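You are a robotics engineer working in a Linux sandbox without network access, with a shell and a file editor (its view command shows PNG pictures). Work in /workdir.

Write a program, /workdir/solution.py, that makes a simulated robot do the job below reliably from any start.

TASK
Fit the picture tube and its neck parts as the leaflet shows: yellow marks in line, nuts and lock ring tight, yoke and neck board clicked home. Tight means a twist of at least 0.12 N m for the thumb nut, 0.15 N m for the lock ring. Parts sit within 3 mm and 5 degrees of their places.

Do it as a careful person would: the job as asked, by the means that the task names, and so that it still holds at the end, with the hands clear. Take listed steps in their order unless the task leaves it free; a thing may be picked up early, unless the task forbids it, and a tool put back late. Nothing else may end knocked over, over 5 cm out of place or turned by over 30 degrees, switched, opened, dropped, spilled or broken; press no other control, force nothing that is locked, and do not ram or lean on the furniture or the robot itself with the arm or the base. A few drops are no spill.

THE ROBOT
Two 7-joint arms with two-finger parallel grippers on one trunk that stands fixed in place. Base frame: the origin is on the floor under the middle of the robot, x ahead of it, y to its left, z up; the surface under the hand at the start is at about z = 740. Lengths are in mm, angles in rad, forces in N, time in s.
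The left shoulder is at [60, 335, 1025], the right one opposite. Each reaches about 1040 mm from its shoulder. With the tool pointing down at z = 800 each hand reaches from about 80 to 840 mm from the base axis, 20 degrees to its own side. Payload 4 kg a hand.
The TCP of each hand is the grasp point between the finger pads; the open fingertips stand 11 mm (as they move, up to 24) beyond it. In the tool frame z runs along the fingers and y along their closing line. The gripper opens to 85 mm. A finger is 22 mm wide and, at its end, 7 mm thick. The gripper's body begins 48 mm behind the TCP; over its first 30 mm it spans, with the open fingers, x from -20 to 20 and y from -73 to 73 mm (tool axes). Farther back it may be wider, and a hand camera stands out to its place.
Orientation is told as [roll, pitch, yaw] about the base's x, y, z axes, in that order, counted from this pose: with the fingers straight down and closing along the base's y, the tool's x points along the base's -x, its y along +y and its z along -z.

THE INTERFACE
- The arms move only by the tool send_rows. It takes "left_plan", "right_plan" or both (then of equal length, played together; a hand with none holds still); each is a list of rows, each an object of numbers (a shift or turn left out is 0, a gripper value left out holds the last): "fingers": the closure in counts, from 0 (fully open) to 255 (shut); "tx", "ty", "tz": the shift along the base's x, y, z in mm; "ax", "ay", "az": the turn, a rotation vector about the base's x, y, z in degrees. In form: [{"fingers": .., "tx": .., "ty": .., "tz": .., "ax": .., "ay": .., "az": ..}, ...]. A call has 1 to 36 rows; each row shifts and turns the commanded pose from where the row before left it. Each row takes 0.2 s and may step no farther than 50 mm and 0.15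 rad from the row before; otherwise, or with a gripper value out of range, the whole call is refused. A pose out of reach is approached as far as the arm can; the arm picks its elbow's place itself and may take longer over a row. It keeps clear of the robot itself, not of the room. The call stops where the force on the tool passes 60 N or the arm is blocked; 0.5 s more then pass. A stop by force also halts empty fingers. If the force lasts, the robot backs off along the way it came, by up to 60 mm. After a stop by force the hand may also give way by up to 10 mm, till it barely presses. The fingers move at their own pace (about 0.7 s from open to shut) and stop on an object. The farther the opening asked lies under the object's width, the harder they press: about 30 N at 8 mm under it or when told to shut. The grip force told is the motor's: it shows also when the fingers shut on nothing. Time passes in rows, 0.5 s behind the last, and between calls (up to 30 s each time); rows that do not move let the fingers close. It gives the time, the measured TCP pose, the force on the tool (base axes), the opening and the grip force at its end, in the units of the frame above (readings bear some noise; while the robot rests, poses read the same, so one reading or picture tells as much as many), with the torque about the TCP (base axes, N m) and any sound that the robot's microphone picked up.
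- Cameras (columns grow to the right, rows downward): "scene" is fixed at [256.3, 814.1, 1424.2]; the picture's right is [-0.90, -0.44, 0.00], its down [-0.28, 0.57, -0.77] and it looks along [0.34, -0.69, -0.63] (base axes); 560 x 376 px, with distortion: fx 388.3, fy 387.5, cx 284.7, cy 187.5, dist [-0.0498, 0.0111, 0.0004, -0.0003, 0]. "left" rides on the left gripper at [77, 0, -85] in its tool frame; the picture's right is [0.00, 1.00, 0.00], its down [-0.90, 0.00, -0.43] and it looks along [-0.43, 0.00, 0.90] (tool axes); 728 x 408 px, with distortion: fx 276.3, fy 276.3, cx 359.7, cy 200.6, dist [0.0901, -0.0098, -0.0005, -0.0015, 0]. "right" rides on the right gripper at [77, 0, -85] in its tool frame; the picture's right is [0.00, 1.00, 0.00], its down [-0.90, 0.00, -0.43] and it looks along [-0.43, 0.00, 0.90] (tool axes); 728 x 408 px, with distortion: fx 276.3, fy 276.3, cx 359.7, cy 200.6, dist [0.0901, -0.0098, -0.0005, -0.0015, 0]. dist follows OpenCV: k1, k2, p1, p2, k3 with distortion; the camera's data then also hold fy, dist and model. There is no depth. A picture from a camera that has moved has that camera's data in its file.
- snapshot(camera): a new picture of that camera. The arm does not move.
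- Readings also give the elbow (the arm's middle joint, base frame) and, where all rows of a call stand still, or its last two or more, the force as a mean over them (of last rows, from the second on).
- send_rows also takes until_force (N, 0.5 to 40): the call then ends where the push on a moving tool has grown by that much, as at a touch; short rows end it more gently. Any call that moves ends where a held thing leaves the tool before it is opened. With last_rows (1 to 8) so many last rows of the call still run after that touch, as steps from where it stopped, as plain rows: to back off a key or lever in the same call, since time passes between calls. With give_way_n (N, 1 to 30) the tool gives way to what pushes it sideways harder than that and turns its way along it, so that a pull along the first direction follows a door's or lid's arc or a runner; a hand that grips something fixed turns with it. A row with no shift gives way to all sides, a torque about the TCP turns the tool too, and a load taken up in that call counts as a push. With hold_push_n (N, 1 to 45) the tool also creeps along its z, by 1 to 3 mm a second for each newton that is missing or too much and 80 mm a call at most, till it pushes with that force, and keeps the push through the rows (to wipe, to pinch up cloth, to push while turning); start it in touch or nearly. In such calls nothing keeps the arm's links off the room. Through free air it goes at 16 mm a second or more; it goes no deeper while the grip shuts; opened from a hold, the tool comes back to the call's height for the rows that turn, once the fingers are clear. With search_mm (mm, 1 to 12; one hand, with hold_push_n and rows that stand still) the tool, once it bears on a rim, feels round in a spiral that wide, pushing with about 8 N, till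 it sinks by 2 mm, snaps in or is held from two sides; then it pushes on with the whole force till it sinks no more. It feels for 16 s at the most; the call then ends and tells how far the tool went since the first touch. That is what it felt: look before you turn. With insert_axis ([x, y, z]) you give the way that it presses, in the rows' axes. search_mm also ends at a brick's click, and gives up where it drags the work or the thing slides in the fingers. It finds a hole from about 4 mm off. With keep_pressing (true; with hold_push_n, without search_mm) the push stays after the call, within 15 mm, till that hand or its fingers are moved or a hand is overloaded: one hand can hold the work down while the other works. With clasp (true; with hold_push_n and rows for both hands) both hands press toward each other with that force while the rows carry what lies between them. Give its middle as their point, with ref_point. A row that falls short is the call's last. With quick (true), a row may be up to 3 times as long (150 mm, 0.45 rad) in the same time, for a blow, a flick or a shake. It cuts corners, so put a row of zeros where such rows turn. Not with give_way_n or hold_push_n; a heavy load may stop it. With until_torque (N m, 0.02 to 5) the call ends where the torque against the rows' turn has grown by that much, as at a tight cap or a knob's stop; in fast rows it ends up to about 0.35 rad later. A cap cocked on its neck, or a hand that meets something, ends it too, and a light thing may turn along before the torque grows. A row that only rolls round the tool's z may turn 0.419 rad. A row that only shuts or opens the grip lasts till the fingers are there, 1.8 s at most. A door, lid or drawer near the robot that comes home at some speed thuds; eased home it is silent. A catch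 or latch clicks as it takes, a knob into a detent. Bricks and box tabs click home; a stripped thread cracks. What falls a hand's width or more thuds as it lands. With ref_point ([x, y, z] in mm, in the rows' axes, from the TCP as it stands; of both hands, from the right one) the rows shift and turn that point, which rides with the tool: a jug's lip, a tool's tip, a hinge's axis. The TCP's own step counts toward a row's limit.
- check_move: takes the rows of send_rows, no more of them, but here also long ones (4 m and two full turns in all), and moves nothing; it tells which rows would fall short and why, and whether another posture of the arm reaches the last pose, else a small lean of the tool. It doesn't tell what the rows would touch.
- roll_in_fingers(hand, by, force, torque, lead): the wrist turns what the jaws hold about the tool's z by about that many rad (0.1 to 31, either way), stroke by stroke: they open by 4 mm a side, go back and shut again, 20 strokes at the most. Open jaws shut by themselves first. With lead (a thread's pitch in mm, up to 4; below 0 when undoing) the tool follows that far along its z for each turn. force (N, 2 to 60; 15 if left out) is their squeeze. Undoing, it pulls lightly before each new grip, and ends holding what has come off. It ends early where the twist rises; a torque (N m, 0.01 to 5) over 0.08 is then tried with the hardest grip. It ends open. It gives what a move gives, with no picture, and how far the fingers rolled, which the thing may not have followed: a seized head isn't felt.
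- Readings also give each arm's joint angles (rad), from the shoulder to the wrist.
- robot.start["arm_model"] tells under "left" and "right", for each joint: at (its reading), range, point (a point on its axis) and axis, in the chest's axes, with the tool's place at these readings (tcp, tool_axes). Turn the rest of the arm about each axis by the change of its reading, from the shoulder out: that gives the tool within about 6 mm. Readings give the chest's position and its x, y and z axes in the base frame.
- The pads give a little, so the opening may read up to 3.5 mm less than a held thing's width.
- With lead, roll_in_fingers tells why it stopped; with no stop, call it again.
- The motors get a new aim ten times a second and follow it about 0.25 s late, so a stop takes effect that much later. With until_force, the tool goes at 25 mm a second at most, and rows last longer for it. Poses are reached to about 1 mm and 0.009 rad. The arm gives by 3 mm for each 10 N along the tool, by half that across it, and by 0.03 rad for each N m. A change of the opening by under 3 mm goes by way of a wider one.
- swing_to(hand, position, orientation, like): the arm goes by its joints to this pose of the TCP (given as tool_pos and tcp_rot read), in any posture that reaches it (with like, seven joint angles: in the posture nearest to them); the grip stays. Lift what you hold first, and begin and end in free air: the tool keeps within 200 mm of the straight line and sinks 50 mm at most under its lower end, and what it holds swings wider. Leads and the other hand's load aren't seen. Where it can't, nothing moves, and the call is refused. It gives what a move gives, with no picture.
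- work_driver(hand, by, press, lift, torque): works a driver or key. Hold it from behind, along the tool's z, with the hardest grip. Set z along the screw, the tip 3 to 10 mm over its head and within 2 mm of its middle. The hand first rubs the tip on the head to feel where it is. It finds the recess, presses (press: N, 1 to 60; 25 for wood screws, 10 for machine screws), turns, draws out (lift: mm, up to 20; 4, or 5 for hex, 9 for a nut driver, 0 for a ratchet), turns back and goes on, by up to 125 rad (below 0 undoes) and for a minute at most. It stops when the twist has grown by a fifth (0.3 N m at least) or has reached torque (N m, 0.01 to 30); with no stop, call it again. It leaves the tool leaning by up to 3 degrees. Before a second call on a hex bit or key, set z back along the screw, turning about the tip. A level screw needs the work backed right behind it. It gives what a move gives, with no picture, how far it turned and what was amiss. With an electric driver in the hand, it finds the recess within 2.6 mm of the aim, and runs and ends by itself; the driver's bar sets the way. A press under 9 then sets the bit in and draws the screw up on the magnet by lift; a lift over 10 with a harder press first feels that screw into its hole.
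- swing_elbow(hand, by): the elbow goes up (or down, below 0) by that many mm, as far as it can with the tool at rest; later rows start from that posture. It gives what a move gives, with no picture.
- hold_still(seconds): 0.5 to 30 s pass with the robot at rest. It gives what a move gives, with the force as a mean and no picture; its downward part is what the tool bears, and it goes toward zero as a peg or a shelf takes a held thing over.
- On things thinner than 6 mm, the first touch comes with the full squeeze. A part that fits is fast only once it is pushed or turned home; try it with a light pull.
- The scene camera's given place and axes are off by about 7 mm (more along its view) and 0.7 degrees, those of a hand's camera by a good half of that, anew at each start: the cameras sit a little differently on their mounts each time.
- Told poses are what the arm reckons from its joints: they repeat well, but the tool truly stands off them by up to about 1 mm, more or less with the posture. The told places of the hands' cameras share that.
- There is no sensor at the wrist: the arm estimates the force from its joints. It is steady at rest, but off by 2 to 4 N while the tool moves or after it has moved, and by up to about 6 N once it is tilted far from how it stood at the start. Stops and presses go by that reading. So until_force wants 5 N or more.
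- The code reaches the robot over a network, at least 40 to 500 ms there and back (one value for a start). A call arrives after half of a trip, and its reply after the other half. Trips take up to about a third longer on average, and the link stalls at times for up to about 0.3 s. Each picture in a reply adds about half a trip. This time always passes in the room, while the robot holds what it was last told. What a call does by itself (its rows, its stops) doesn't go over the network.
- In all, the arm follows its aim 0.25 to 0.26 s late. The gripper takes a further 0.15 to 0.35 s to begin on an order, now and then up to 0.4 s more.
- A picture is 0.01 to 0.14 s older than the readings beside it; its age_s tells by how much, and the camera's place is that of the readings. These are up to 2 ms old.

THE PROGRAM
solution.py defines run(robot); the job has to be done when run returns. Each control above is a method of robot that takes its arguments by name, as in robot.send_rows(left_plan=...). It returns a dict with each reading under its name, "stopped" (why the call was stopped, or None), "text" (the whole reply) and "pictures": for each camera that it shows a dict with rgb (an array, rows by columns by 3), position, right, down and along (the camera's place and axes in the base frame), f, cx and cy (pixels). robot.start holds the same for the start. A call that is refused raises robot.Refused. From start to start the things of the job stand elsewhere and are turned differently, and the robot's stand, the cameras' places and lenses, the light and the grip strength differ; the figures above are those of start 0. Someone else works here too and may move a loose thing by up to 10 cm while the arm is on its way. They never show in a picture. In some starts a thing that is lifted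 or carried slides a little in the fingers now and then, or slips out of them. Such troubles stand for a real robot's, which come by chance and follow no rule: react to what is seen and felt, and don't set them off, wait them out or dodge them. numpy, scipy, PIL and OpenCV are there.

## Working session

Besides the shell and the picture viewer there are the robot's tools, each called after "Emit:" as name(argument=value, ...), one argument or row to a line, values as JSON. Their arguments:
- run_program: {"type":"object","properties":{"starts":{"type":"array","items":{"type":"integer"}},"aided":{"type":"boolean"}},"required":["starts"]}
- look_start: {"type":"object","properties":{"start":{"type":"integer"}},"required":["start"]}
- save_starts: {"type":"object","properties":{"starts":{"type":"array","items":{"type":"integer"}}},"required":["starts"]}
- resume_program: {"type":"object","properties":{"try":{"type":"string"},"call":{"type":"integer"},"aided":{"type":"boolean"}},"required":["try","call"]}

Start 0 reads:
time: 0.0
left_tool_pos: [517.8, 164.0, 992.9]
left_tcp_rot: [-0.002, 0.0, 0.0]
left_force: [0.0, 0.0, 0.0]
left_wrist_torque: [0.0, 0.0, 0.0]
left_finger_gap: 85.0
left_grip_force: 0.1
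left_joint angles: [-0.08, 0.565, -0.717, 1.407, 0.372, 1.307, 2.485]
left_elbow: [281.1, 354.8, 1382.1]
right_tool_pos: [496.0, -223.2, 1041.1]
right_tcp_rot: [0.0, -0.002, 0.0]
right_force: [0.0, 0.0, 0.0]
right_wrist_torque: [0.0, 0.0, 0.0]
right_finger_gap: 85.0
right_grip_force: 0.0
right_joint angles: [-0.41, 0.559, -1.098, 1.428, 0.496, 1.452, 2.459]
right_elbow: [256.9, -425.2, 1383.9]
chest position: [0.1, 0.0, 1024.8]
chest axes: [[1.0, 0.0, 0.0], [0.0, 1.0, 0.0], [0.0, 0.0, 1.0]]
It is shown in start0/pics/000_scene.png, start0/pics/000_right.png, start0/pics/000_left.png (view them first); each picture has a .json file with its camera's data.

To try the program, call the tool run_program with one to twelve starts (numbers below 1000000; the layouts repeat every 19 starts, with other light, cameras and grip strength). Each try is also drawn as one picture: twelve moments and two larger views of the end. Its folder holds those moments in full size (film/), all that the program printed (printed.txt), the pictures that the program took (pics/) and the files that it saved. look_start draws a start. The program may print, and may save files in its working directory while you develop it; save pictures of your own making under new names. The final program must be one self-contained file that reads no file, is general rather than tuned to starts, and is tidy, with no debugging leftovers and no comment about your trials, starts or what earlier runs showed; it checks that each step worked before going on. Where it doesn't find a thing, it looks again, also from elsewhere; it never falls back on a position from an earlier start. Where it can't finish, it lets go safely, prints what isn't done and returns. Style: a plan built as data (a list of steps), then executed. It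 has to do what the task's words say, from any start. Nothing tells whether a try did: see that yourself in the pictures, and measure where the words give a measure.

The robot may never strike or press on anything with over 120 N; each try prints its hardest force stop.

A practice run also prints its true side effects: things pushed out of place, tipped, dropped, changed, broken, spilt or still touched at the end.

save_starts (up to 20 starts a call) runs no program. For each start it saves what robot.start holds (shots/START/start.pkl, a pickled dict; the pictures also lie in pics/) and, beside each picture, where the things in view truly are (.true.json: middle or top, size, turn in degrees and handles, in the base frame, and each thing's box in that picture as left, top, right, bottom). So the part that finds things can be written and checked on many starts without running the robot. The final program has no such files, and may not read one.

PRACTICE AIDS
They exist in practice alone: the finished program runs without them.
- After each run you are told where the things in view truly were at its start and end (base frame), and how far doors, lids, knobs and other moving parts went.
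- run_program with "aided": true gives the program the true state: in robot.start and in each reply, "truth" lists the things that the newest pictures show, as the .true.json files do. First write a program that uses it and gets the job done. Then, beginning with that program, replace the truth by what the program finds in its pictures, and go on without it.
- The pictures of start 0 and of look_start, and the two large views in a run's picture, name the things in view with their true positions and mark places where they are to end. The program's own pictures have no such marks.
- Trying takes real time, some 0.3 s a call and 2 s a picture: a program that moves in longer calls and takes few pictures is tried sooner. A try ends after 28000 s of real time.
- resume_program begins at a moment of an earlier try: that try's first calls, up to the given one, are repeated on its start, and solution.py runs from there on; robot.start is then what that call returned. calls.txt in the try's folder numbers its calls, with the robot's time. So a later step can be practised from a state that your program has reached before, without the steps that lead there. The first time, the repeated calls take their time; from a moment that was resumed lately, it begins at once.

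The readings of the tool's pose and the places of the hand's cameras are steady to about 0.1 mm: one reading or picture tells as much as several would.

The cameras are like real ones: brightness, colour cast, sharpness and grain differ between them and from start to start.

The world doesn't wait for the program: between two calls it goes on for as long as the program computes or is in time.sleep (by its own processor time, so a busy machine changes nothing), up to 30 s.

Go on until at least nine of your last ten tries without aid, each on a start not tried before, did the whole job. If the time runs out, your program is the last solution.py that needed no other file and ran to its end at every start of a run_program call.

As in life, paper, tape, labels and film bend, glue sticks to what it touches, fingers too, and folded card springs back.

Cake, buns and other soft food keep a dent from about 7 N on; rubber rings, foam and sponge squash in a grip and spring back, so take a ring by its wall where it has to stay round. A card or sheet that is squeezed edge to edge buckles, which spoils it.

```bash
cd /workdir; ls -laR . | head -50; cat start0/pics/*.json; nproc; free -g; python3 -c "import cv2, numpy, scipy; print(cv2.__version__, numpy.__version__, scipy.__version__)"
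```

```text
.:
total 16
drwxr-xr-x  4 agent agent 4096 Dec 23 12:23 .
drwxr-xr-x 22 root  root  4096 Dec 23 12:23 ..
drwxr-xr-x  2 agent agent 4096 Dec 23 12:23 pics
drwxr-xr-x  3 agent agent 4096 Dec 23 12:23 start0

./pics:
total 8
drwxr-xr-x 2 agent agent 4096 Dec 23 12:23 .
drwxr-xr-x 4 agent agent 4096 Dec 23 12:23 ..

./start0:
total 12
drwxr-xr-x 3 agent agent 4096 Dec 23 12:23 .
drwxr-xr-x 4 agent agent 4096 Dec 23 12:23 ..
drwxr-xr-x 2 agent agent 4096 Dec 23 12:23 pics

./start0/pics:
total 1160
drwxr-xr-x 2 agent agent   4096 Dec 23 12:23 .
drwxr-xr-x 3 agent agent   4096 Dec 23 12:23 ..
-rw-r--r-- 1 agent agent    274 Jan  1  1970 000_left.json
-rw-r--r-- 1 agent agent 390783 Jan  1  1970 000_left.png
-rw-r--r-- 1 agent agent    272 Jan  1  1970 000_right.json
-rw-r--r-- 1 agent agent 440618 Jan  1  1970 000_right.png
-rw-r--r-- 1 agent agent    276 Jan  1  1970 000_scene.json
-rw-r--r-- 1 agent agent 329470 Jan  1  1970 000_scene.png
{"position": [440.2, 164.4, 1077.5], "right": [-0.0015, 1.0, -0.0004], "down": [0.9028, 0.0016, 0.4301], "along": [0.4301, 0.0002, -0.9028], "f": 276.3, "cx": 359.7, "cy": 200.6, "fy": 276.3, "dist": [0.0901, -0.0098, -0.0005, -0.0015, 0], "model": "radial", "age_s": 0.096}{"position": [419.6, -223.6, 1126.1], "right": [-0.0006, 1.0, 0.0007], "down": [0.902, 0.0002, 0.4318], "along": [0.4318, 0.0009, -0.902], "f": 276.3, "cx": 359.7, "cy": 200.6, "fy": 276.3, "dist": [0.0901, -0.0098, -0.0005, -0.0015, 0], "model": "radial", "age_s": 0.087}{"position": [256.3, 814.1, 1424.2], "right": [-0.8969, -0.4422, 0.0], "down": [-0.2796, 0.5672, -0.7747], "along": [0.3426, -0.6948, -0.6324], "f": 388.3, "cx": 284.7, "cy": 187.5, "fy": 387.5, "dist": [-0.0498, 0.0111, 0.0004, -0.0003, 0], "model": "radial", "age_s": 0.087}2
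               total        used        free      shared  buff/cache   available
Mem:               3           0           3           0           0           3
Swap:              0           0           0
4.12.0 2.3.5 1.16.1
```

View /workdir/start0/pics/000_scene.png

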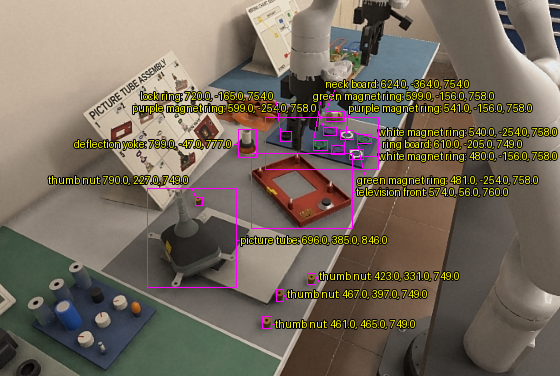

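View /workdir/start0/pics/000_right.png

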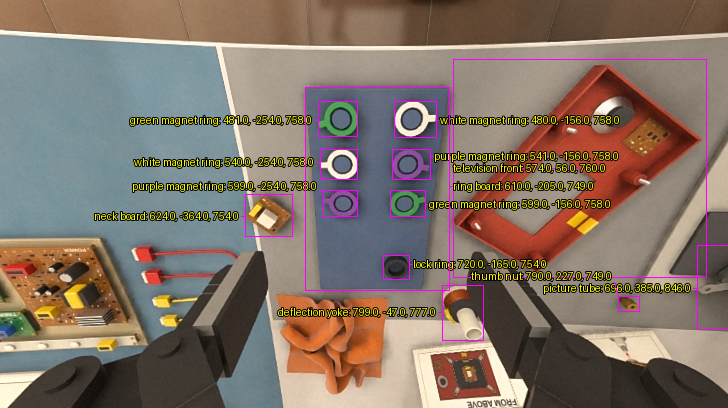

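View /workdir/start0/pics/000_left.png

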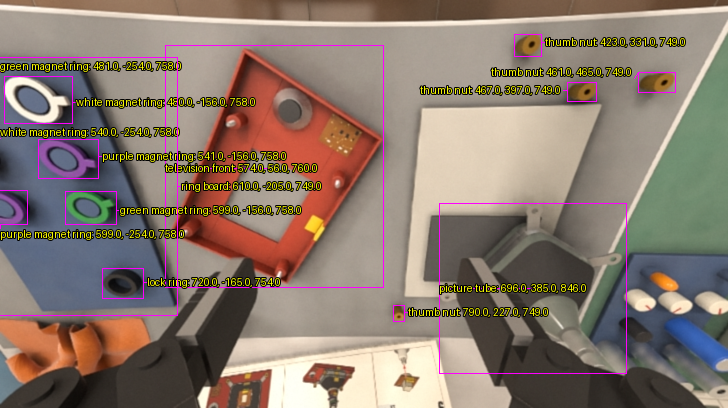

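Emit:
save_starts(
  starts=[0,1,2,3,4,5,6,7,8,9,10,11,12,13,14,15,16,17,18],
)

```text
shots/0: start.pkl, pics/000_scene.true.json, pics/000_right.true.json, pics/000_left.true.json
shots/1: start.pkl, pics/000_scene.true.json, pics/000_right.true.json, pics/000_left.true.json
shots/2: start.pkl, pics/000_scene.true.json, pics/000_right.true.json, pics/000_left.true.json
shots/3: start.pkl, pics/000_scene.true.json, pics/000_right.true.json, pics/000_left.true.json
shots/4: start.pkl, pics/000_scene.true.json, pics/000_right.true.json, pics/000_left.true.json
shots/5: start.pkl, pics/000_scene.true.json, pics/000_right.true.json, pics/000_left.true.json
shots/6: start.pkl, pics/000_scene.true.json, pics/000_right.true.json, pics/000_left.true.json
shots/7: start.pkl, pics/000_scene.true.json, pics/000_right.true.json, pics/000_left.true.json
shots/8: start.pkl, pics/000_scene.true.json, pics/000_right.true.json, pics/000_left.true.json
shots/9: start.pkl, pics/000_scene.true.json, pics/000_right.true.json, pics/000_left.true.json
shots/10: start.pkl, pics/000_scene.true.json, pics/000_right.true.json, pics/000_left.true.json
shots/11: start.pkl, pics/000_scene.true.json, pics/000_right.true.json, pics/000_left.true.json
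shots/12: start.pkl, pics/000_scene.true.json, pics/000_right.true.json, pics/000_left.true.json
shots/13: start.pkl, pics/000_scene.true.json, pics/000_right.true.json, pics/000_left.true.json
shots/14: start.pkl, pics/000_scene.true.json, pics/000_right.true.json, pics/000_left.true.json
shots/15: start.pkl, pics/000_scene.true.json, pics/000_right.true.json, pics/000_left.true.json
shots/16: start.pkl, pics/000_scene.true.json, pics/000_right.true.json, pics/000_left.true.json
shots/17: start.pkl, pics/000_scene.true.json, pics/000_right.true.json, pics/000_left.true.json
shots/18: start.pkl, pics/000_scene.true.json, pics/000_right.true.json, pics/000_left.true.json
```

Emit:
look_start(
  start=1,
)

```text
time: 0.0
left_tool_pos: [533.8, 104.1, 985.3]
left_tcp_rot: [0.0, -0.002, 0.0]
left_force: [0.0, 0.0, 0.0]
left_wrist_torque: [0.0, 0.0, 0.0]
left_finger_gap: 85.2
left_grip_force: 0.1
left_joint angles: [0.166, 0.611, -0.501, 1.281, 0.29, 1.318, 2.48]
left_elbow: [297.1, 297.0, 1371.1]
right_tool_pos: [514.4, -358.9, 1026.7]
right_tcp_rot: [0.0, -0.002, 0.002]
right_force: [0.0, 0.0, 0.0]
right_wrist_torque: [0.0, 0.0, 0.0]
right_finger_gap: 85.2
right_grip_force: 0.0
right_joint angles: [0.527, 0.459, 0.918, 1.489, -0.368, 1.374, -2.728]
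right_elbow: [229.1, -241.2, 1399.9]
chest position: [-0.2, -0.1, 1024.8]
chest axes: [[1.0, 0.0, 0.0], [0.0, 1.0, 0.0], [0.0, 0.0, 1.0]]
pictures: runs/002_start1/pics/000_scene.png, runs/002_start1/pics/000_right.png, runs/002_start1/pics/000_left.png
```

```bash
cd /workdir; ls shots/0 shots/0/pics; cat shots/0/pics/000_scene.true.json; echo; python3 -c "
import pickle
s=pickle.load(open('shots/0/start.pkl','rb'))
for k,v in s.items():
    if k=='pictures':
        for c,p in v.items(): print(c,{a:(b if a!='rgb' else b.shape) for a,b in p.items()})
    else: print(k,repr(v))
"
```

```text
shots/0:
pics
start.pkl

shots/0/pics:
000_left.json
000_left.png
000_left.true.json
000_right.json
000_right.png
000_right.true.json
000_scene.json
000_scene.png
000_scene.true.json
{"time_s": 0.0, "things": [{"name": "television front", "centre": [574.0, 56.0, 760.0], "size": [250.0, 164.0, 39.0], "yaw": 148.0, "tilt": 0, "foot_top_z": [740.0, 779.0], "box": [251, 153, 352, 228]}, {"name": "picture tube", "centre": [696.0, 385.0, 846.0], "size": [178.0, 146.0, 185.0], "yaw": 148.0, "tilt": 0, "foot_top_z": [754.0, 939.0], "box": [147, 188, 236, 287]}, {"name": "purple magnet ring", "centre": [541.0, -156.0, 758.0], "size": [51.0, 42.0, 4.0], "yaw": 80.0, "tilt": 0, "foot_top_z": [756.0, 760.0], "box": [331, 145, 344, 154]}, {"name": "purple magnet ring", "centre": [599.0, -254.0, 758.0], "size": [51.0, 42.0, 4.0], "yaw": -100.0, "tilt": 0, "foot_top_z": [756.0, 760.0], "box": [323, 127, 336, 135]}, {"name": "white magnet ring", "centre": [480.0, -156.0, 758.0], "size": [51.0, 42.0, 4.0], "yaw": 92.0, "tilt": 0, "foot_top_z": [756.0, 760.0], "box": [349, 149, 363, 159]}, {"name": "white magnet ring", "centre": [540.0, -254.0, 758.0], "size": [51.0, 42.0, 4.0], "yaw": -88.0, "tilt":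 0, "foot_top_z": [756.0, 760.0], "box": [340, 130, 353, 139]}, {"name": "green magnet ring", "centre": [481.0, -254.0, 758.0], "size": [51.0, 42.0, 4.0], "yaw": -76.0, "tilt": 0, "foot_top_z": [756.0, 760.0], "box": [357, 134, 371, 143]}, {"name": "green magnet ring", "centre": [599.0, -156.0, 758.0], "size": [51.0, 42.0, 4.0], "yaw": 104.0, "tilt": 0, "foot_top_z": [756.0, 760.0], "box": [313, 140, 327, 150]}, {"name": "thumb nut", "centre": [461.0, 465.0, 749.0], "size": [16.0, 16.0, 18.0], "yaw": -14.0, "tilt": 0, "foot_top_z": [740.0, 758.0], "box": [262, 316, 271, 328]}, {"name": "thumb nut", "centre": [423.0, 331.0, 749.0], "size": [16.0, 16.0, 18.0], "yaw": -141.0, "tilt": 0, "foot_top_z": [740.0, 758.0], "box": [307, 273, 315, 284]}, {"name": "thumb nut", "centre": [467.0, 397.0, 749.0], "size": [16.0, 16.0, 18.0], "yaw": -43.0, "tilt": 0, "foot_top_z": [740.0, 758.0], "box": [276, 289, 283, 301]}, {"name": "thumb nut", "centre": [790.0, 227.0, 749.0], "size": [16.0, 16.0, 18.0], "yaw": 45.0, "tilt": 0, "foot_top_z": [740.0, 758.0], "box": [195, 197, 202, 205]}, {"name": "deflection yoke", "centre": [799.0, -47.0, 777.0], "size": [58.0, 58.0, 74.0], "yaw": 39.0, "tilt": 0, "foot_top_z": [740.0, 814.0], "box": [238, 129, 256, 157]}, {"name": "lock ring", "centre": [720.0, -165.0, 754.0], "size": [40.0, 40.0, 12.0], "yaw": 66.0, "tilt": 0, "foot_top_z": [748.0, 760.0], "box": [280, 131, 291, 141]}, {"name": "neck board", "centre": [624.0, -364.0, 754.0], "size": [50.0, 50.0, 28.0], "yaw": -42.0, "tilt": 0, "foot_top_z": [740.0, 768.0], "box": [325, 111, 344, 121]}, {"name": "ring board", "centre": [610.0, -205.0, 749.0], "size": [180.0, 330.0, 19.0], "yaw": -90.0, "tilt": 0, "foot_top_z": [740.0, 759.0], "box": [265, 117, 378, 169]}]}
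stopped None
text 'time: 0.0\nleft_tool_pos: [517.8, 164.0, 992.9]\nleft_tcp_rot: [-0.002, 0.0, 0.0]\nleft_force: [0.0, 0.0, 0.0]\nleft_wrist_torque: [0.0, 0.0, 0.0]\nleft_finger_gap: 85.0\nleft_grip_force: 0.1\nleft_joint angles: [-0.08, 0.565, -0.717, 1.407, 0.372, 1.307, 2.485]\nleft_elbow: [281.1, 354.8, 1382.1]\nright_tool_pos: [496.0, -223.2, 1041.1]\nright_tcp_rot: [0.0, -0.002, 0.0]\nright_force: [0.0, 0.0, 0.0]\nright_wrist_torque: [0.0, 0.0, 0.0]\nright_finger_gap: 85.0\nright_grip_force: 0.0\nright_joint angles: [-0.41, 0.559, -1.098, 1.428, 0.496, 1.452, 2.459]\nright_elbow: [256.9, -425.2, 1383.9]\nchest position: [0.1, 0.0, 1024.8]\nchest axes: [[1.0, 0.0, 0.0], [0.0, 1.0, 0.0], [0.0, 0.0, 1.0]]'
time 0.0
left_tool_pos [517.8, 164.0, 992.9]
left_tcp_rot [-0.002, 0.0, 0.0]
left_force [0.0, 0.0, 0.0]
left_wrist_torque [0.0, 0.0, 0.0]
left_finger_gap 85.0
left_grip_force 0.1
left_joint angles [-0.08, 0.565, -0.717, 1.407, 0.372, 1.307, 2.485]
left_elbow [281.1, 354.8, 1382.1]
right_tool_pos [496.0, -223.2, 1041.1]
right_tcp_rot [0.0, -0.002, 0.0]
right_force [0.0, 0.0, 0.0]
right_wrist_torque [0.0, 0.0, 0.0]
right_finger_gap 85.0
right_grip_force 0.0
right_joint angles [-0.41, 0.559, -1.098, 1.428, 0.496, 1.452, 2.459]
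right_elbow [256.9, -425.2, 1383.9]
chest position [0.1, 0.0, 1024.8]
chest axes [[1.0, 0.0, 0.0], [0.0, 1.0, 0.0], [0.0, 0.0, 1.0]]
scene {'position': array([ 256.3,  814.1, 1424.2]), 'right': array([-0.8969, -0.4422,  0.    ]), 'down': array([-0.2796,  0.5672, -0.7747]), 'along': array([ 0.3426, -0.6948, -0.6324]), 'f': 388.3, 'cx': 284.7, 'cy': 187.5, 'fy': 387.5, 'dist': array([-0.0498,  0.0111,  0.0004, -0.0003,  0.    ]), 'model': 'radial', 'age_s': 0.087, 'rgb': (376, 560, 3)}
right {'position': array([ 419.6, -223.6, 1126.1]), 'right': array([-6.e-04,  1.e+00,  7.e-04]), 'down': array([9.020e-01, 2.000e-04, 4.318e-01]), 'along': array([ 4.318e-01,  9.000e-04, -9.020e-01]), 'f': 276.3, 'cx': 359.7, 'cy': 200.6, 'fy': 276.3, 'dist': array([ 0.0901, -0.0098, -0.0005, -0.0015,  0.    ]), 'model': 'radial', 'age_s': 0.087, 'rgb': (408, 728, 3)}
left {'position': array([ 440.2,  164.4, 1077.5]), 'right': array([-1.5e-03,  1.0e+00, -4.0e-04]), 'down': array([0.9028, 0.0016, 0.4301]), 'along': array([ 4.301e-01,  2.000e-04, -9.028e-01]), 'f': 276.3, 'cx': 359.7, 'cy': 200.6, 'fy': 276.3, 'dist': array([ 0.0901, -0.0098, -0.0005, -0.0015,  0.    ]), 'model': 'radial', 'age_s': 0.096, 'rgb': (408, 728, 3)}
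arm_model {'left': {'at': [-0.08081, 0.56584, -0.7175, 1.40656, 0.37263, 1.30725, 2.48605], 'range': [[-3.05433, 3.05433], [-2.19911, 2.19911], [-3.05433, 3.05433], [0.03491, 2.53073], [-3.05433, 3.05433], [-2.04204, 2.04204], [-3.05433, 3.05433]], 'point': [[60.0, 330.0, -128.4], [59.6, 335.4, 0.0], [171.5, 350.8, 177.6], [280.8, 354.8, 357.4], [437.1, 227.0, 305.4], [518.0, 164.5, 277.8], [517.8, 164.2, 110.3]], 'axis': [[0.0, 0.0, -1.0], [-0.0806, 0.9967, 0.0], [0.5344, 0.0432, 0.8441], [0.4924, 0.7958, -0.3525], [0.7651, -0.5889, -0.2605], [0.6097, 0.7926, -0.0012], [-0.0007, -0.0009, -1.0]], 'slides': [False, False, False, False, False, False, False], 'tcp': [517.7, 164.1, -31.7], 'tool_axes': [[-1.0, 0.0001, 0.0007], [0.0, 1.0, -0.0009], [-0.0007, -0.0009, -1.0]]}, 'right': {'at': [-0.40945, 0.5592, -1.09834, 1.42716, 0.49637, 1.45194, 2.45847], 'range': [[-3.05433, 3.05433], [-2.19911, 2.19911], [-3.05433, 3.05433], [0.03491, 2.53073], [-3.05433, 3.05433], [-2.04204, 2.04204], [-3.05433, 3.05433]], 'point': [[60.0, -330.0, -128.4], [57.9, -334.9, 0.0], [157.7, -385.2, 178.3], [256.9, -425.1, 359.7], [414.2, -290.0, 338.2], [495.8, -223.5, 325.7], [495.9, -223.3, 158.3]], 'axis': [[0.0, 0.0, 1.0], [0.3981, 0.9173, 0.0], [-0.4867, 0.2112, -0.8476], [-0.5113, 0.7179, 0.4725], [-0.7707, -0.6262, 0.1176], [-0.6307, 0.776, -0.0006], [-0.0012, -0.0002, 1.0]], 'slides': [False, False, False, False, False, False, False], 'tcp': [496.0, -223.3, 16.2], 'tool_axes': [[-1.0, 0.0007, -0.0012], [0.0007, 1.0, 0.0002], [0.0012, 0.0002, -1.0]]}}
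```

View /workdir/runs/002_start1/pics/000_scene.png

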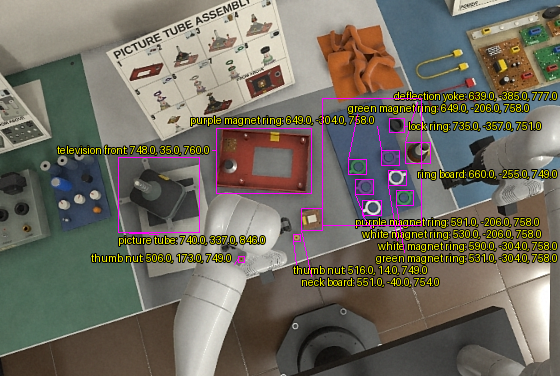

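```bash
cd /workdir; mkdir -p dev; cat > dev/tab.py <<'E'
import json,pickle,numpy as np,cv2
for s in range(19):
    st=pickle.load(open(f'shots/{s}/start.pkl','rb'))
    th={}
    for c in ['scene','left','right']:
        for t in json.load(open(f'shots/{s}/pics/000_{c}.true.json'))['things']:
            th[(t['name'],tuple(t['centre']))]=t
    print('---',s,'scene',st['pictures']['scene']['position'],st['pictures']['scene']['rgb'].shape,round(st['pictures']['scene']['f']),'L',st['left_tool_pos'],'R',st['right_tool_pos'],st['pictures']['left']['rgb'].shape,st['pictures']['left']['f'],st['chest position'])
    print('; '.join(f"{t['name'].replace('magnet ring','')} {[int(x) for x in t['centre']]} {t['yaw']:.0f}" + (f" {t['size']}" if 'magnet' not in t['name'] and 'nut' not in t['name'] else '') for k,t in sorted(th.items())))
E
python3 dev/tab.py
python3 - <<'E'
import pickle,numpy as np,cv2
ims=[]
for s in range(19):
    st=pickle.load(open(f'/workdir/shots/{s}/start.pkl','rb'))
    im=cv2.resize(st['pictures']['scene']['rgb'][:,:,::-1],(560,376)); cv2.putText(im,str(s),(5,25),0,0.9,(0,255,255),2)
    ims.append(im)
ims.append(np.zeros_like(im))
for k in range(2):
    sub=ims[k*10:(k+1)*10]+[np.zeros_like(im)]*2
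    cv2.imwrite(f'/workdir/dev/sheet{k}.png',np.vstack([np.hstack(sub[i*3:i*3+3]) for i in range(4)]))
E
```

```text
--- 0 scene [ 256.3  814.1 1424.2] (376, 560, 3) 388 L [517.8, 164.0, 992.9] R [496.0, -223.2, 1041.1] (408, 728, 3) 276.3 [0.1, 0.0, 1024.8]
deflection yoke [799, -47, 777] 39 [58.0, 58.0, 74.0]; green  [481, -254, 758] -76; green  [599, -156, 758] 104; lock ring [720, -165, 754] 66 [40.0, 40.0, 12.0]; neck board [624, -364, 754] -42 [50.0, 50.0, 28.0]; picture tube [696, 385, 846] 148 [178.0, 146.0, 185.0]; purple  [541, -156, 758] 80; purple  [599, -254, 758] -100; ring board [610, -205, 749] -90 [180.0, 330.0, 19.0]; television front [574, 56, 760] 148 [250.0, 164.0, 39.0]; thumb nut [423, 331, 749] -141; thumb nut [461, 465, 749] -14; thumb nut [467, 397, 749] -43; thumb nut [790, 227, 749] 45; white  [480, -156, 758] 92; white  [540, -254, 758] -88
--- 1 scene [ 466.4   64.4 1854.7] (376, 560, 3) 410 L [533.8, 104.1, 985.3] R [514.4, -358.9, 1026.7] (408, 728, 3) 276.3 [-0.2, -0.1, 1024.8]
deflection yoke [639, -385, 777] -18 [58.0, 58.0, 74.0]; green  [531, -304, 758] -76; green  [649, -206, 758] 104; lock ring [735, -357, 751] 105 [40.0, 40.0, 12.0]; neck board [551, -40, 754] 174 [50.0, 50.0, 28.0]; picture tube [740, 337, 846] 45 [178.0, 146.0, 185.0]; purple  [591, -206, 758] 80; purple  [649, -304, 758] -100; ring board [660, -255, 749] -90 [180.0, 330.0, 19.0]; television front [748, 35, 760] 68 [250.0, 164.0, 39.0]; thumb nut [506, 173, 749] -63; thumb nut [516, 14, 749] 32; thumb nut [542, 59, 749] -58; thumb nut [593, 118, 749] 163; white  [530, -206, 758] 92; white  [590, -304, 758] -88
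--- 2 scene [ 235.9  -33.  2215.8] (376, 560, 3) 480 L [543.3, -1.1, 1077.4] R [520.7, -447.0, 1036.9] (408, 728, 3) 276.3 [-0.0, 0.1, 1025.0]
deflection yoke [640, -467, 777] -129 [58.0, 58.0, 74.0]; green  [431, -354, 758] -76; green  [549, -256, 758] 104; lock ring [514, 65, 746] 101 [40.0, 40.0, 12.0]; neck board [686, -309, 762] -101 [50.0, 50.0, 28.0]; picture tube [677, 304, 846] -24 [178.0, 146.0, 185.0]; purple  [491, -256, 758] 80; purple  [549, -354, 758] -100; ring board [560, -305, 749] -90 [180.0, 330.0, 19.0]; television front [578, -117, 760] 1 [250.0, 164.0, 39.0]; thumb nut [379, 170, 749] -47; thumb nut [585, 64, 749] -83; thumb nut [647, 4, 749] 139; thumb nut [674, 183, 757] -156; white  [430, -256, 758] 92; white  [490, -354, 758] -88
--- 3 scene [ 497.3  729.6 1510.7] (376, 560, 3) 429 L [543.2, 18.6, 1074.0] R [436.1, -323.9, 1063.5] (408, 728, 3) 276.3 [0.0, 0.2, 1024.9]
deflection yoke [705, -384, 777] -107 [58.0, 58.0, 74.0]; green  [481, -304, 758] -76; green  [599, -206, 758] 104; lock ring [819, -166, 746] -2 [40.0, 40.0, 12.0]; neck board [780, -63, 754] -110 [50.0, 50.0, 28.0]; picture tube [655, 347, 846] -60 [178.0, 146.0, 185.0]; purple  [541, -206, 758] 80; purple  [599, -304, 758] -100; ring board [610, -255, 749] -90 [180.0, 330.0, 19.0]; television front [625, 13, 760] 91 [250.0, 164.0, 39.0]; thumb nut [470, 355, 747] 108; thumb nut [486, -66, 749] 26; thumb nut [504, 61, 749] -69; thumb nut [744, 32, 749] 48; white  [480, -206, 758] 92; white  [540, -304, 758] -88
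--- 4 scene [ 418.2  734.4 1477.1] (376, 560, 3) 421 L [541.3, 50.9, 1086.2] R [450.7, -303.6, 1055.2] (408, 728, 3) 276.3 [-0.1, -0.1, 1024.7]
deflection yoke [546, -216, 785] -14 [58.0, 58.0, 74.0]; green  [333, -319, 758] -73; green  [445, -213, 758] 107; lock ring [652, -46, 746] 42 [40.0, 40.0, 12.0]; neck board [581, -337, 762] 28 [50.0, 50.0, 28.0]; picture tube [572, 307, 846] -78 [178.0, 146.0, 185.0]; purple  [387, -216, 758] 83; purple  [451, -312, 758] -97; ring board [459, -262, 749] -87 [180.0, 330.0, 19.0]; television front [520, 30, 760] -89 [250.0, 164.0, 39.0]; thumb nut [321, 295, 749] 8; thumb nut [367, 124, 749] -51; thumb nut [392, 30, 749] 24; thumb nut [420, 210, 757] -32; white  [326, -220, 758] 95; white  [392, -315, 758] -85
--- 5 scene [ 192.3   -9.3 1828.3] (376, 560, 3) 413 L [448.0, 102.0, 1066.2] R [516.0, -457.0, 1010.1] (408, 728, 3) 276.3 [-0.0, -0.1, 1024.9]
deflection yoke [590, -223, 785] -31 [58.0, 58.0, 74.0]; green  [384, -350, 758] -77; green  [503, -253, 758] 103; lock ring [708, -77, 746] -106 [40.0, 40.0, 12.0]; neck board [546, -441, 754] -47 [50.0, 50.0, 28.0]; picture tube [586, 323, 844] -18 [178.0, 146.0, 185.0]; purple  [445, -252, 758] 79; purple  [502, -351, 758] -101; ring board [514, -302, 749] -91 [180.0, 330.0, 19.0]; television front [568, -23, 760] 83 [250.0, 164.0, 39.0]; thumb nut [410, -17, 749] 99; thumb nut [420, 42, 749] -27; thumb nut [433, 99, 749] 166; thumb nut [440, 373, 749] -95; white  [384, -251, 758] 91; white  [443, -351, 758] -89
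--- 6 scene [ -39.8 -898.2 1131.4] (376, 560, 3) 480 L [457.7, 44.9, 1006.7] R [453.8, -432.5, 1037.7] (408, 728, 3) 276.3 [-0.1, -0.1, 1024.8]
deflection yoke [622, -209, 777] -180 [58.0, 58.0, 74.0]; green  [331, -404, 758] -76; green  [449, -306, 758] 104; lock ring [467, -482, 746] -160 [40.0, 40.0, 12.0]; neck board [567, -465, 754] -20 [50.0, 50.0, 28.0]; picture tube [536, 230, 846] -78 [178.0, 146.0, 185.0]; purple  [391, -306, 758] 80; purple  [449, -404, 758] -100; ring board [460, -355, 749] -90 [180.0, 330.0, 19.0]; television front [426, -107, 760] 93 [250.0, 164.0, 39.0]; thumb nut [356, 99, 747] 100; thumb nut [405, 289, 757] -170; thumb nut [423, 54, 749] -78; thumb nut [641, 32, 749] 156; white  [330, -306, 758] 92; white  [390, -404, 758] -88
--- 7 scene [ 310.1 -100.2 1853.3] (376, 560, 3) 311 L [522.1, 149.3, 1018.3] R [431.7, -330.6, 1076.1] (408, 728, 3) 276.3 [0.0, -0.1, 1024.8]
deflection yoke [685, -157, 781] -171 [58.0, 58.0, 74.0]; green  [381, -304, 758] -76; green  [499, -206, 758] 104; lock ring [563, -378, 746] 9 [40.0, 40.0, 12.0]; neck board [428, -413, 754] 80 [50.0, 50.0, 28.0]; picture tube [596, 375, 843] 84 [178.0, 146.0, 185.0]; purple  [441, -206, 758] 80; purple  [499, -304, 758] -100; television front [495, 4, 760] 100 [250.0, 164.0, 39.0]; thumb nut [364, -1, 749] -41; thumb nut [446, 443, 749] -179; thumb nut [487, 258, 757] 0; thumb nut [665, 198, 757] 32; tube board [527, 278, 747] -90 [190.0, 280.0, 14.0]; white  [380, -206, 758] 92; white  [440, -304, 758] -88
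--- 8 scene [ 113.7  730.9 1413.4] (376, 560, 3) 445 L [528.2, 126.5, 1018.3] R [473.7, -266.2, 1037.7] (408, 728, 3) 276.3 [-0.1, 0.0, 1024.9]
deflection yoke [642, -293, 785] 90 [58.0, 58.0, 74.0]; green  [381, -254, 758] -76; green  [499, -156, 758] 104; lock ring [715, -124, 746] 75 [40.0, 40.0, 12.0]; neck board [445, -355, 754] -62 [50.0, 50.0, 28.0]; picture tube [616, 237, 843] 17 [178.0, 146.0, 185.0]; purple  [441, -156, 758] 80; purple  [499, -254, 758] -100; ring board [510, -205, 749] -90 [180.0, 330.0, 19.0]; television front [577, 35, 760] -175 [250.0, 164.0, 39.0]; thumb nut [348, 362, 749] -28; thumb nut [355, -34, 749] -138; thumb nut [394, 414, 757] 124; thumb nut [398, 99, 749] -84; white  [380, -156, 758] 92; white  [440, -254, 758] -88
--- 9 scene [ 220.2 -106.7 1782.4] (376, 560, 3) 477 L [537.1, 82.1, 1014.5] R [536.7, -347.1, 985.1] (408, 728, 3) 276.3 [-0.2, -0.0, 1024.9]
deflection yoke [759, -87, 777] 0 [58.0, 58.0, 74.0]; green  [431, -304, 758] -76; green  [549, -206, 758] 104; lock ring [637, -387, 746] 42 [40.0, 40.0, 12.0]; neck board [441, -54, 754] -115 [50.0, 50.0, 28.0]; picture tube [641, 326, 846] 103 [178.0, 146.0, 185.0]; purple  [491, -206, 758] 80; purple  [549, -304, 758] -100; ring board [560, -255, 749] -90 [180.0, 330.0, 19.0]; television front [608, 16, 760] -90 [250.0, 164.0, 39.0]; thumb nut [470, 143, 749] -79; thumb nut [484, 98, 749] -116; thumb nut [508, 387, 749] 66; thumb nut [513, 300, 757] -24; white  [430, -206, 758] 92; white  [490, -304, 758] -88
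--- 10 scene [ -18.1 -467.2 1610. ] (376, 560, 3) 480 L [449.4, 95.5, 1086.7] R [448.8, -306.3, 1087.5] (408, 728, 3) 276.3 [-0.1, 0.0, 1024.8]
deflection yoke [541, -198, 785] 5 [58.0, 58.0, 74.0]; green  [331, -304, 758] -76; green  [449, -206, 758] 104; lock ring [324, -99, 746] -33 [40.0, 40.0, 12.0]; neck board [594, -285, 762] -93 [50.0, 50.0, 28.0]; picture tube [587, 375, 843] -52 [178.0, 146.0, 185.0]; purple  [391, -206, 758] 80; purple  [449, -304, 758] -100; ring board [460, -255, 749] -90 [180.0, 330.0, 19.0]; television front [522, 7, 760] -25 [250.0, 164.0, 39.0]; thumb nut [284, 160, 749] -142; thumb nut [290, 444, 749] 105; thumb nut [320, 4, 749] 116; thumb nut [320, 283, 749] 19; white  [330, -206, 758] 92; white  [390, -304, 758] -88
--- 11 scene [ 344.2   35.  1863.1] (376, 560, 3) 480 L [530.2, 119.6, 979.4] R [554.4, -416.9, 991.9] (408, 728, 3) 276.3 [-0.1, 0.0, 1024.6]
deflection yoke [537, -468, 777] 92 [58.0, 58.0, 74.0]; green  [431, -354, 758] -76; green  [549, -256, 758] 104; lock ring [400, -182, 746] 116 [40.0, 40.0, 12.0]; neck board [682, -418, 754] -129 [50.0, 50.0, 28.0]; picture tube [680, 283, 846] 20 [178.0, 146.0, 185.0]; purple  [491, -256, 758] 80; purple  [549, -354, 758] -100; ring board [560, -305, 749] -90 [180.0, 330.0, 19.0]; television front [617, -40, 760] 113 [250.0, 164.0, 39.0]; thumb nut [424, 25, 749] -98; thumb nut [432, 368, 749] 92; thumb nut [459, 252, 747] 95; thumb nut [543, 316, 757] 56; white  [430, -256, 758] 92; white  [490, -354, 758] -88
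--- 12 scene [ 178.2  848.5 1469.8] (376, 560, 3) 376 L [477.6, 258.8, 1011.4] R [502.8, -207.2, 981.8] (408, 728, 3) 276.3 [-0.1, -0.0, 1024.9]
deflection yoke [535, -269, 781] -35 [58.0, 58.0, 74.0]; green  [331, -204, 758] -76; green  [449, -106, 758] 104; lock ring [642, 5, 746] 51 [40.0, 40.0, 12.0]; neck board [327, -319, 754] -142 [50.0, 50.0, 28.0]; picture tube [601, 390, 843] 157 [178.0, 146.0, 185.0]; purple  [391, -106, 758] 80; purple  [449, -204, 758] -100; ring board [460, -155, 749] -90 [180.0, 330.0, 19.0]; television front [451, 131, 760] 4 [250.0, 164.0, 39.0]; thumb nut [316, 441, 749] -2; thumb nut [343, 524, 749] -119; thumb nut [378, 487, 749] -86; thumb nut [635, 122, 749] 102; white  [330, -106, 758] 92; white  [390, -204, 758] -88
--- 13 scene [ 304.9  160.  1822.9] (376, 560, 3) 421 L [468.1, 276.5, 1051.7] R [512.0, -181.0, 1023.5] (408, 728, 3) 276.3 [-0.1, -0.1, 1024.7]
deflection yoke [767, 187, 777] 100 [58.0, 58.0, 74.0]; green  [431, -204, 758] -76; green  [549, -106, 758] 104; lock ring [569, -294, 746] 151 [40.0, 40.0, 12.0]; neck board [679, -56, 759] 0 [50.0, 50.0, 28.0]; picture tube [609, 451, 846] -153 [178.0, 146.0, 185.0]; purple  [491, -106, 758] 80; purple  [549, -204, 758] -100; ring board [560, -155, 749] -90 [180.0, 330.0, 19.0]; television front [600, 110, 760] -90 [250.0, 164.0, 39.0]; thumb nut [382, 185, 749] -23; thumb nut [448, 275, 749] -160; thumb nut [457, 326, 757] 144; thumb nut [707, 265, 749] 14; white  [430, -106, 758] 92; white  [490, -204, 758] -88
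--- 14 scene [ 314.3  230.8 1804.5] (376, 560, 3) 409 L [512.0, 181.9, 1009.3] R [510.0, -188.0, 983.8] (408, 728, 3) 276.3 [0.0, 0.1, 1024.9]
deflection yoke [639, -134, 785] 146 [58.0, 58.0, 74.0]; green  [381, -254, 758] -76; green  [499, -156, 758] 104; lock ring [561, -268, 754] 170 [40.0, 40.0, 12.0]; neck board [480, -332, 754] 0 [50.0, 50.0, 28.0]; picture tube [619, 344, 846] -168 [178.0, 146.0, 185.0]; purple  [441, -156, 758] 80; purple  [499, -254, 758] -100; ring board [510, -205, 749] -90 [180.0, 330.0, 19.0]; television front [588, 61, 760] 177 [250.0, 164.0, 39.0]; thumb nut [409, 16, 749] 157; thumb nut [466, 393, 757] 10; thumb nut [485, 460, 749] 25; thumb nut [543, 222, 749] 152; white  [380, -156, 758] 92; white  [440, -254, 758] -88
--- 15 scene [ 285.8  793.1 1475.6] (376, 560, 3) 391 L [517.1, 166.8, 1007.5] R [510.8, -187.7, 1046.9] (408, 728, 3) 276.3 [-0.1, -0.1, 1024.8]
deflection yoke [805, -44, 777] -115 [58.0, 58.0, 74.0]; green  [479, -263, 758] -76; green  [597, -164, 758] 104; lock ring [717, -130, 754] -18 [40.0, 40.0, 12.0]; neck board [519, -63, 754] 165 [50.0, 50.0, 28.0]; picture tube [651, 340, 846] -84 [178.0, 146.0, 185.0]; purple  [539, -164, 758] 80; purple  [597, -263, 758] -100; ring board [608, -214, 749] -90 [180.0, 330.0, 19.0]; television front [650, 60, 760] -90 [250.0, 164.0, 39.0]; thumb nut [510, 194, 749] -90; thumb nut [535, 471, 749] -25; thumb nut [549, 380, 757] 115; thumb nut [791, 105, 749] 50; white  [478, -164, 758] 92; white  [538, -263, 758] -88
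--- 16 scene [ 148.2 -764.7 1467.7] (376, 560, 3) 398 L [375.0, 22.2, 1017.6] R [530.3, -490.6, 1028.6] (408, 728, 3) 276.3 [-0.1, 0.0, 1024.9]
deflection yoke [685, -355, 785] -75 [58.0, 58.0, 74.0]; green  [431, -404, 758] -76; green  [549, -306, 758] 104; lock ring [436, -508, 746] 93 [40.0, 40.0, 12.0]; neck board [634, -454, 759] -47 [50.0, 50.0, 28.0]; picture tube [587, 85, 843] -98 [178.0, 146.0, 185.0]; purple  [491, -306, 758] 80; purple  [549, -404, 758] -100; ring board [560, -355, 749] -90 [180.0, 330.0, 19.0]; television front [570, -135, 760] -13 [250.0, 164.0, 39.0]; thumb nut [384, -5, 749] -139; thumb nut [402, -131, 749] -18; thumb nut [453, 19, 749] -146; thumb nut [588, 288, 749] -173; white  [430, -306, 758] 92; white  [490, -404, 758] -88
--- 17 scene [ 344.    41.5 1877.5] (376, 560, 3) 432 L [376.9, 6.9, 1011.2] R [446.5, -310.2, 1083.8] (408, 728, 3) 276.3 [0.0, -0.1, 1024.7]
deflection yoke [525, -418, 777] -19 [58.0, 58.0, 74.0]; green  [431, -304, 758] -76; green  [549, -206, 758] 104; lock ring [741, 71, 746] -39 [40.0, 40.0, 12.0]; neck board [665, -344, 762] 143 [50.0, 50.0, 28.0]; picture tube [708, 327, 841] 91 [178.0, 146.0, 185.0]; purple  [491, -206, 758] 80; purple  [549, -304, 758] -100; ring board [560, -255, 749] -90 [180.0, 330.0, 19.0]; television front [544, -43, 760] -171 [250.0, 164.0, 39.0]; thumb nut [379, 150, 749] 142; thumb nut [442, 171, 749] -155; thumb nut [487, 176, 749] -150; thumb nut [632, 111, 749] 122; white  [430, -206, 758] 92; white  [490, -304, 758] -88
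--- 18 scene [ 453.5  775.1 1493.5] (376, 560, 3) 377 L [452.9, 78.9, 1037.8] R [493.9, -304.6, 1019.4] (408, 728, 3) 276.3 [0.1, -0.0, 1024.8]
deflection yoke [636, -387, 777] -119 [58.0, 58.0, 74.0]; green  [481, -304, 758] -76; green  [599, -206, 758] 104; lock ring [791, -20, 746] 174 [40.0, 40.0, 12.0]; neck board [483, -113, 754] 29 [50.0, 50.0, 28.0]; picture tube [670, 280, 846] -90 [178.0, 146.0, 185.0]; purple  [541, -206, 758] 80; purple  [599, -304, 758] -100; ring board [610, -255, 749] -90 [180.0, 330.0, 19.0]; television front [598, 26, 760] 0 [250.0, 164.0, 39.0]; thumb nut [432, 256, 749] 27; thumb nut [529, 149, 749] -18; thumb nut [544, 418, 749] 60; thumb nut [547, 285, 757] -58; white  [480, -206, 758] 92; white  [540, -304, 758] -88
```

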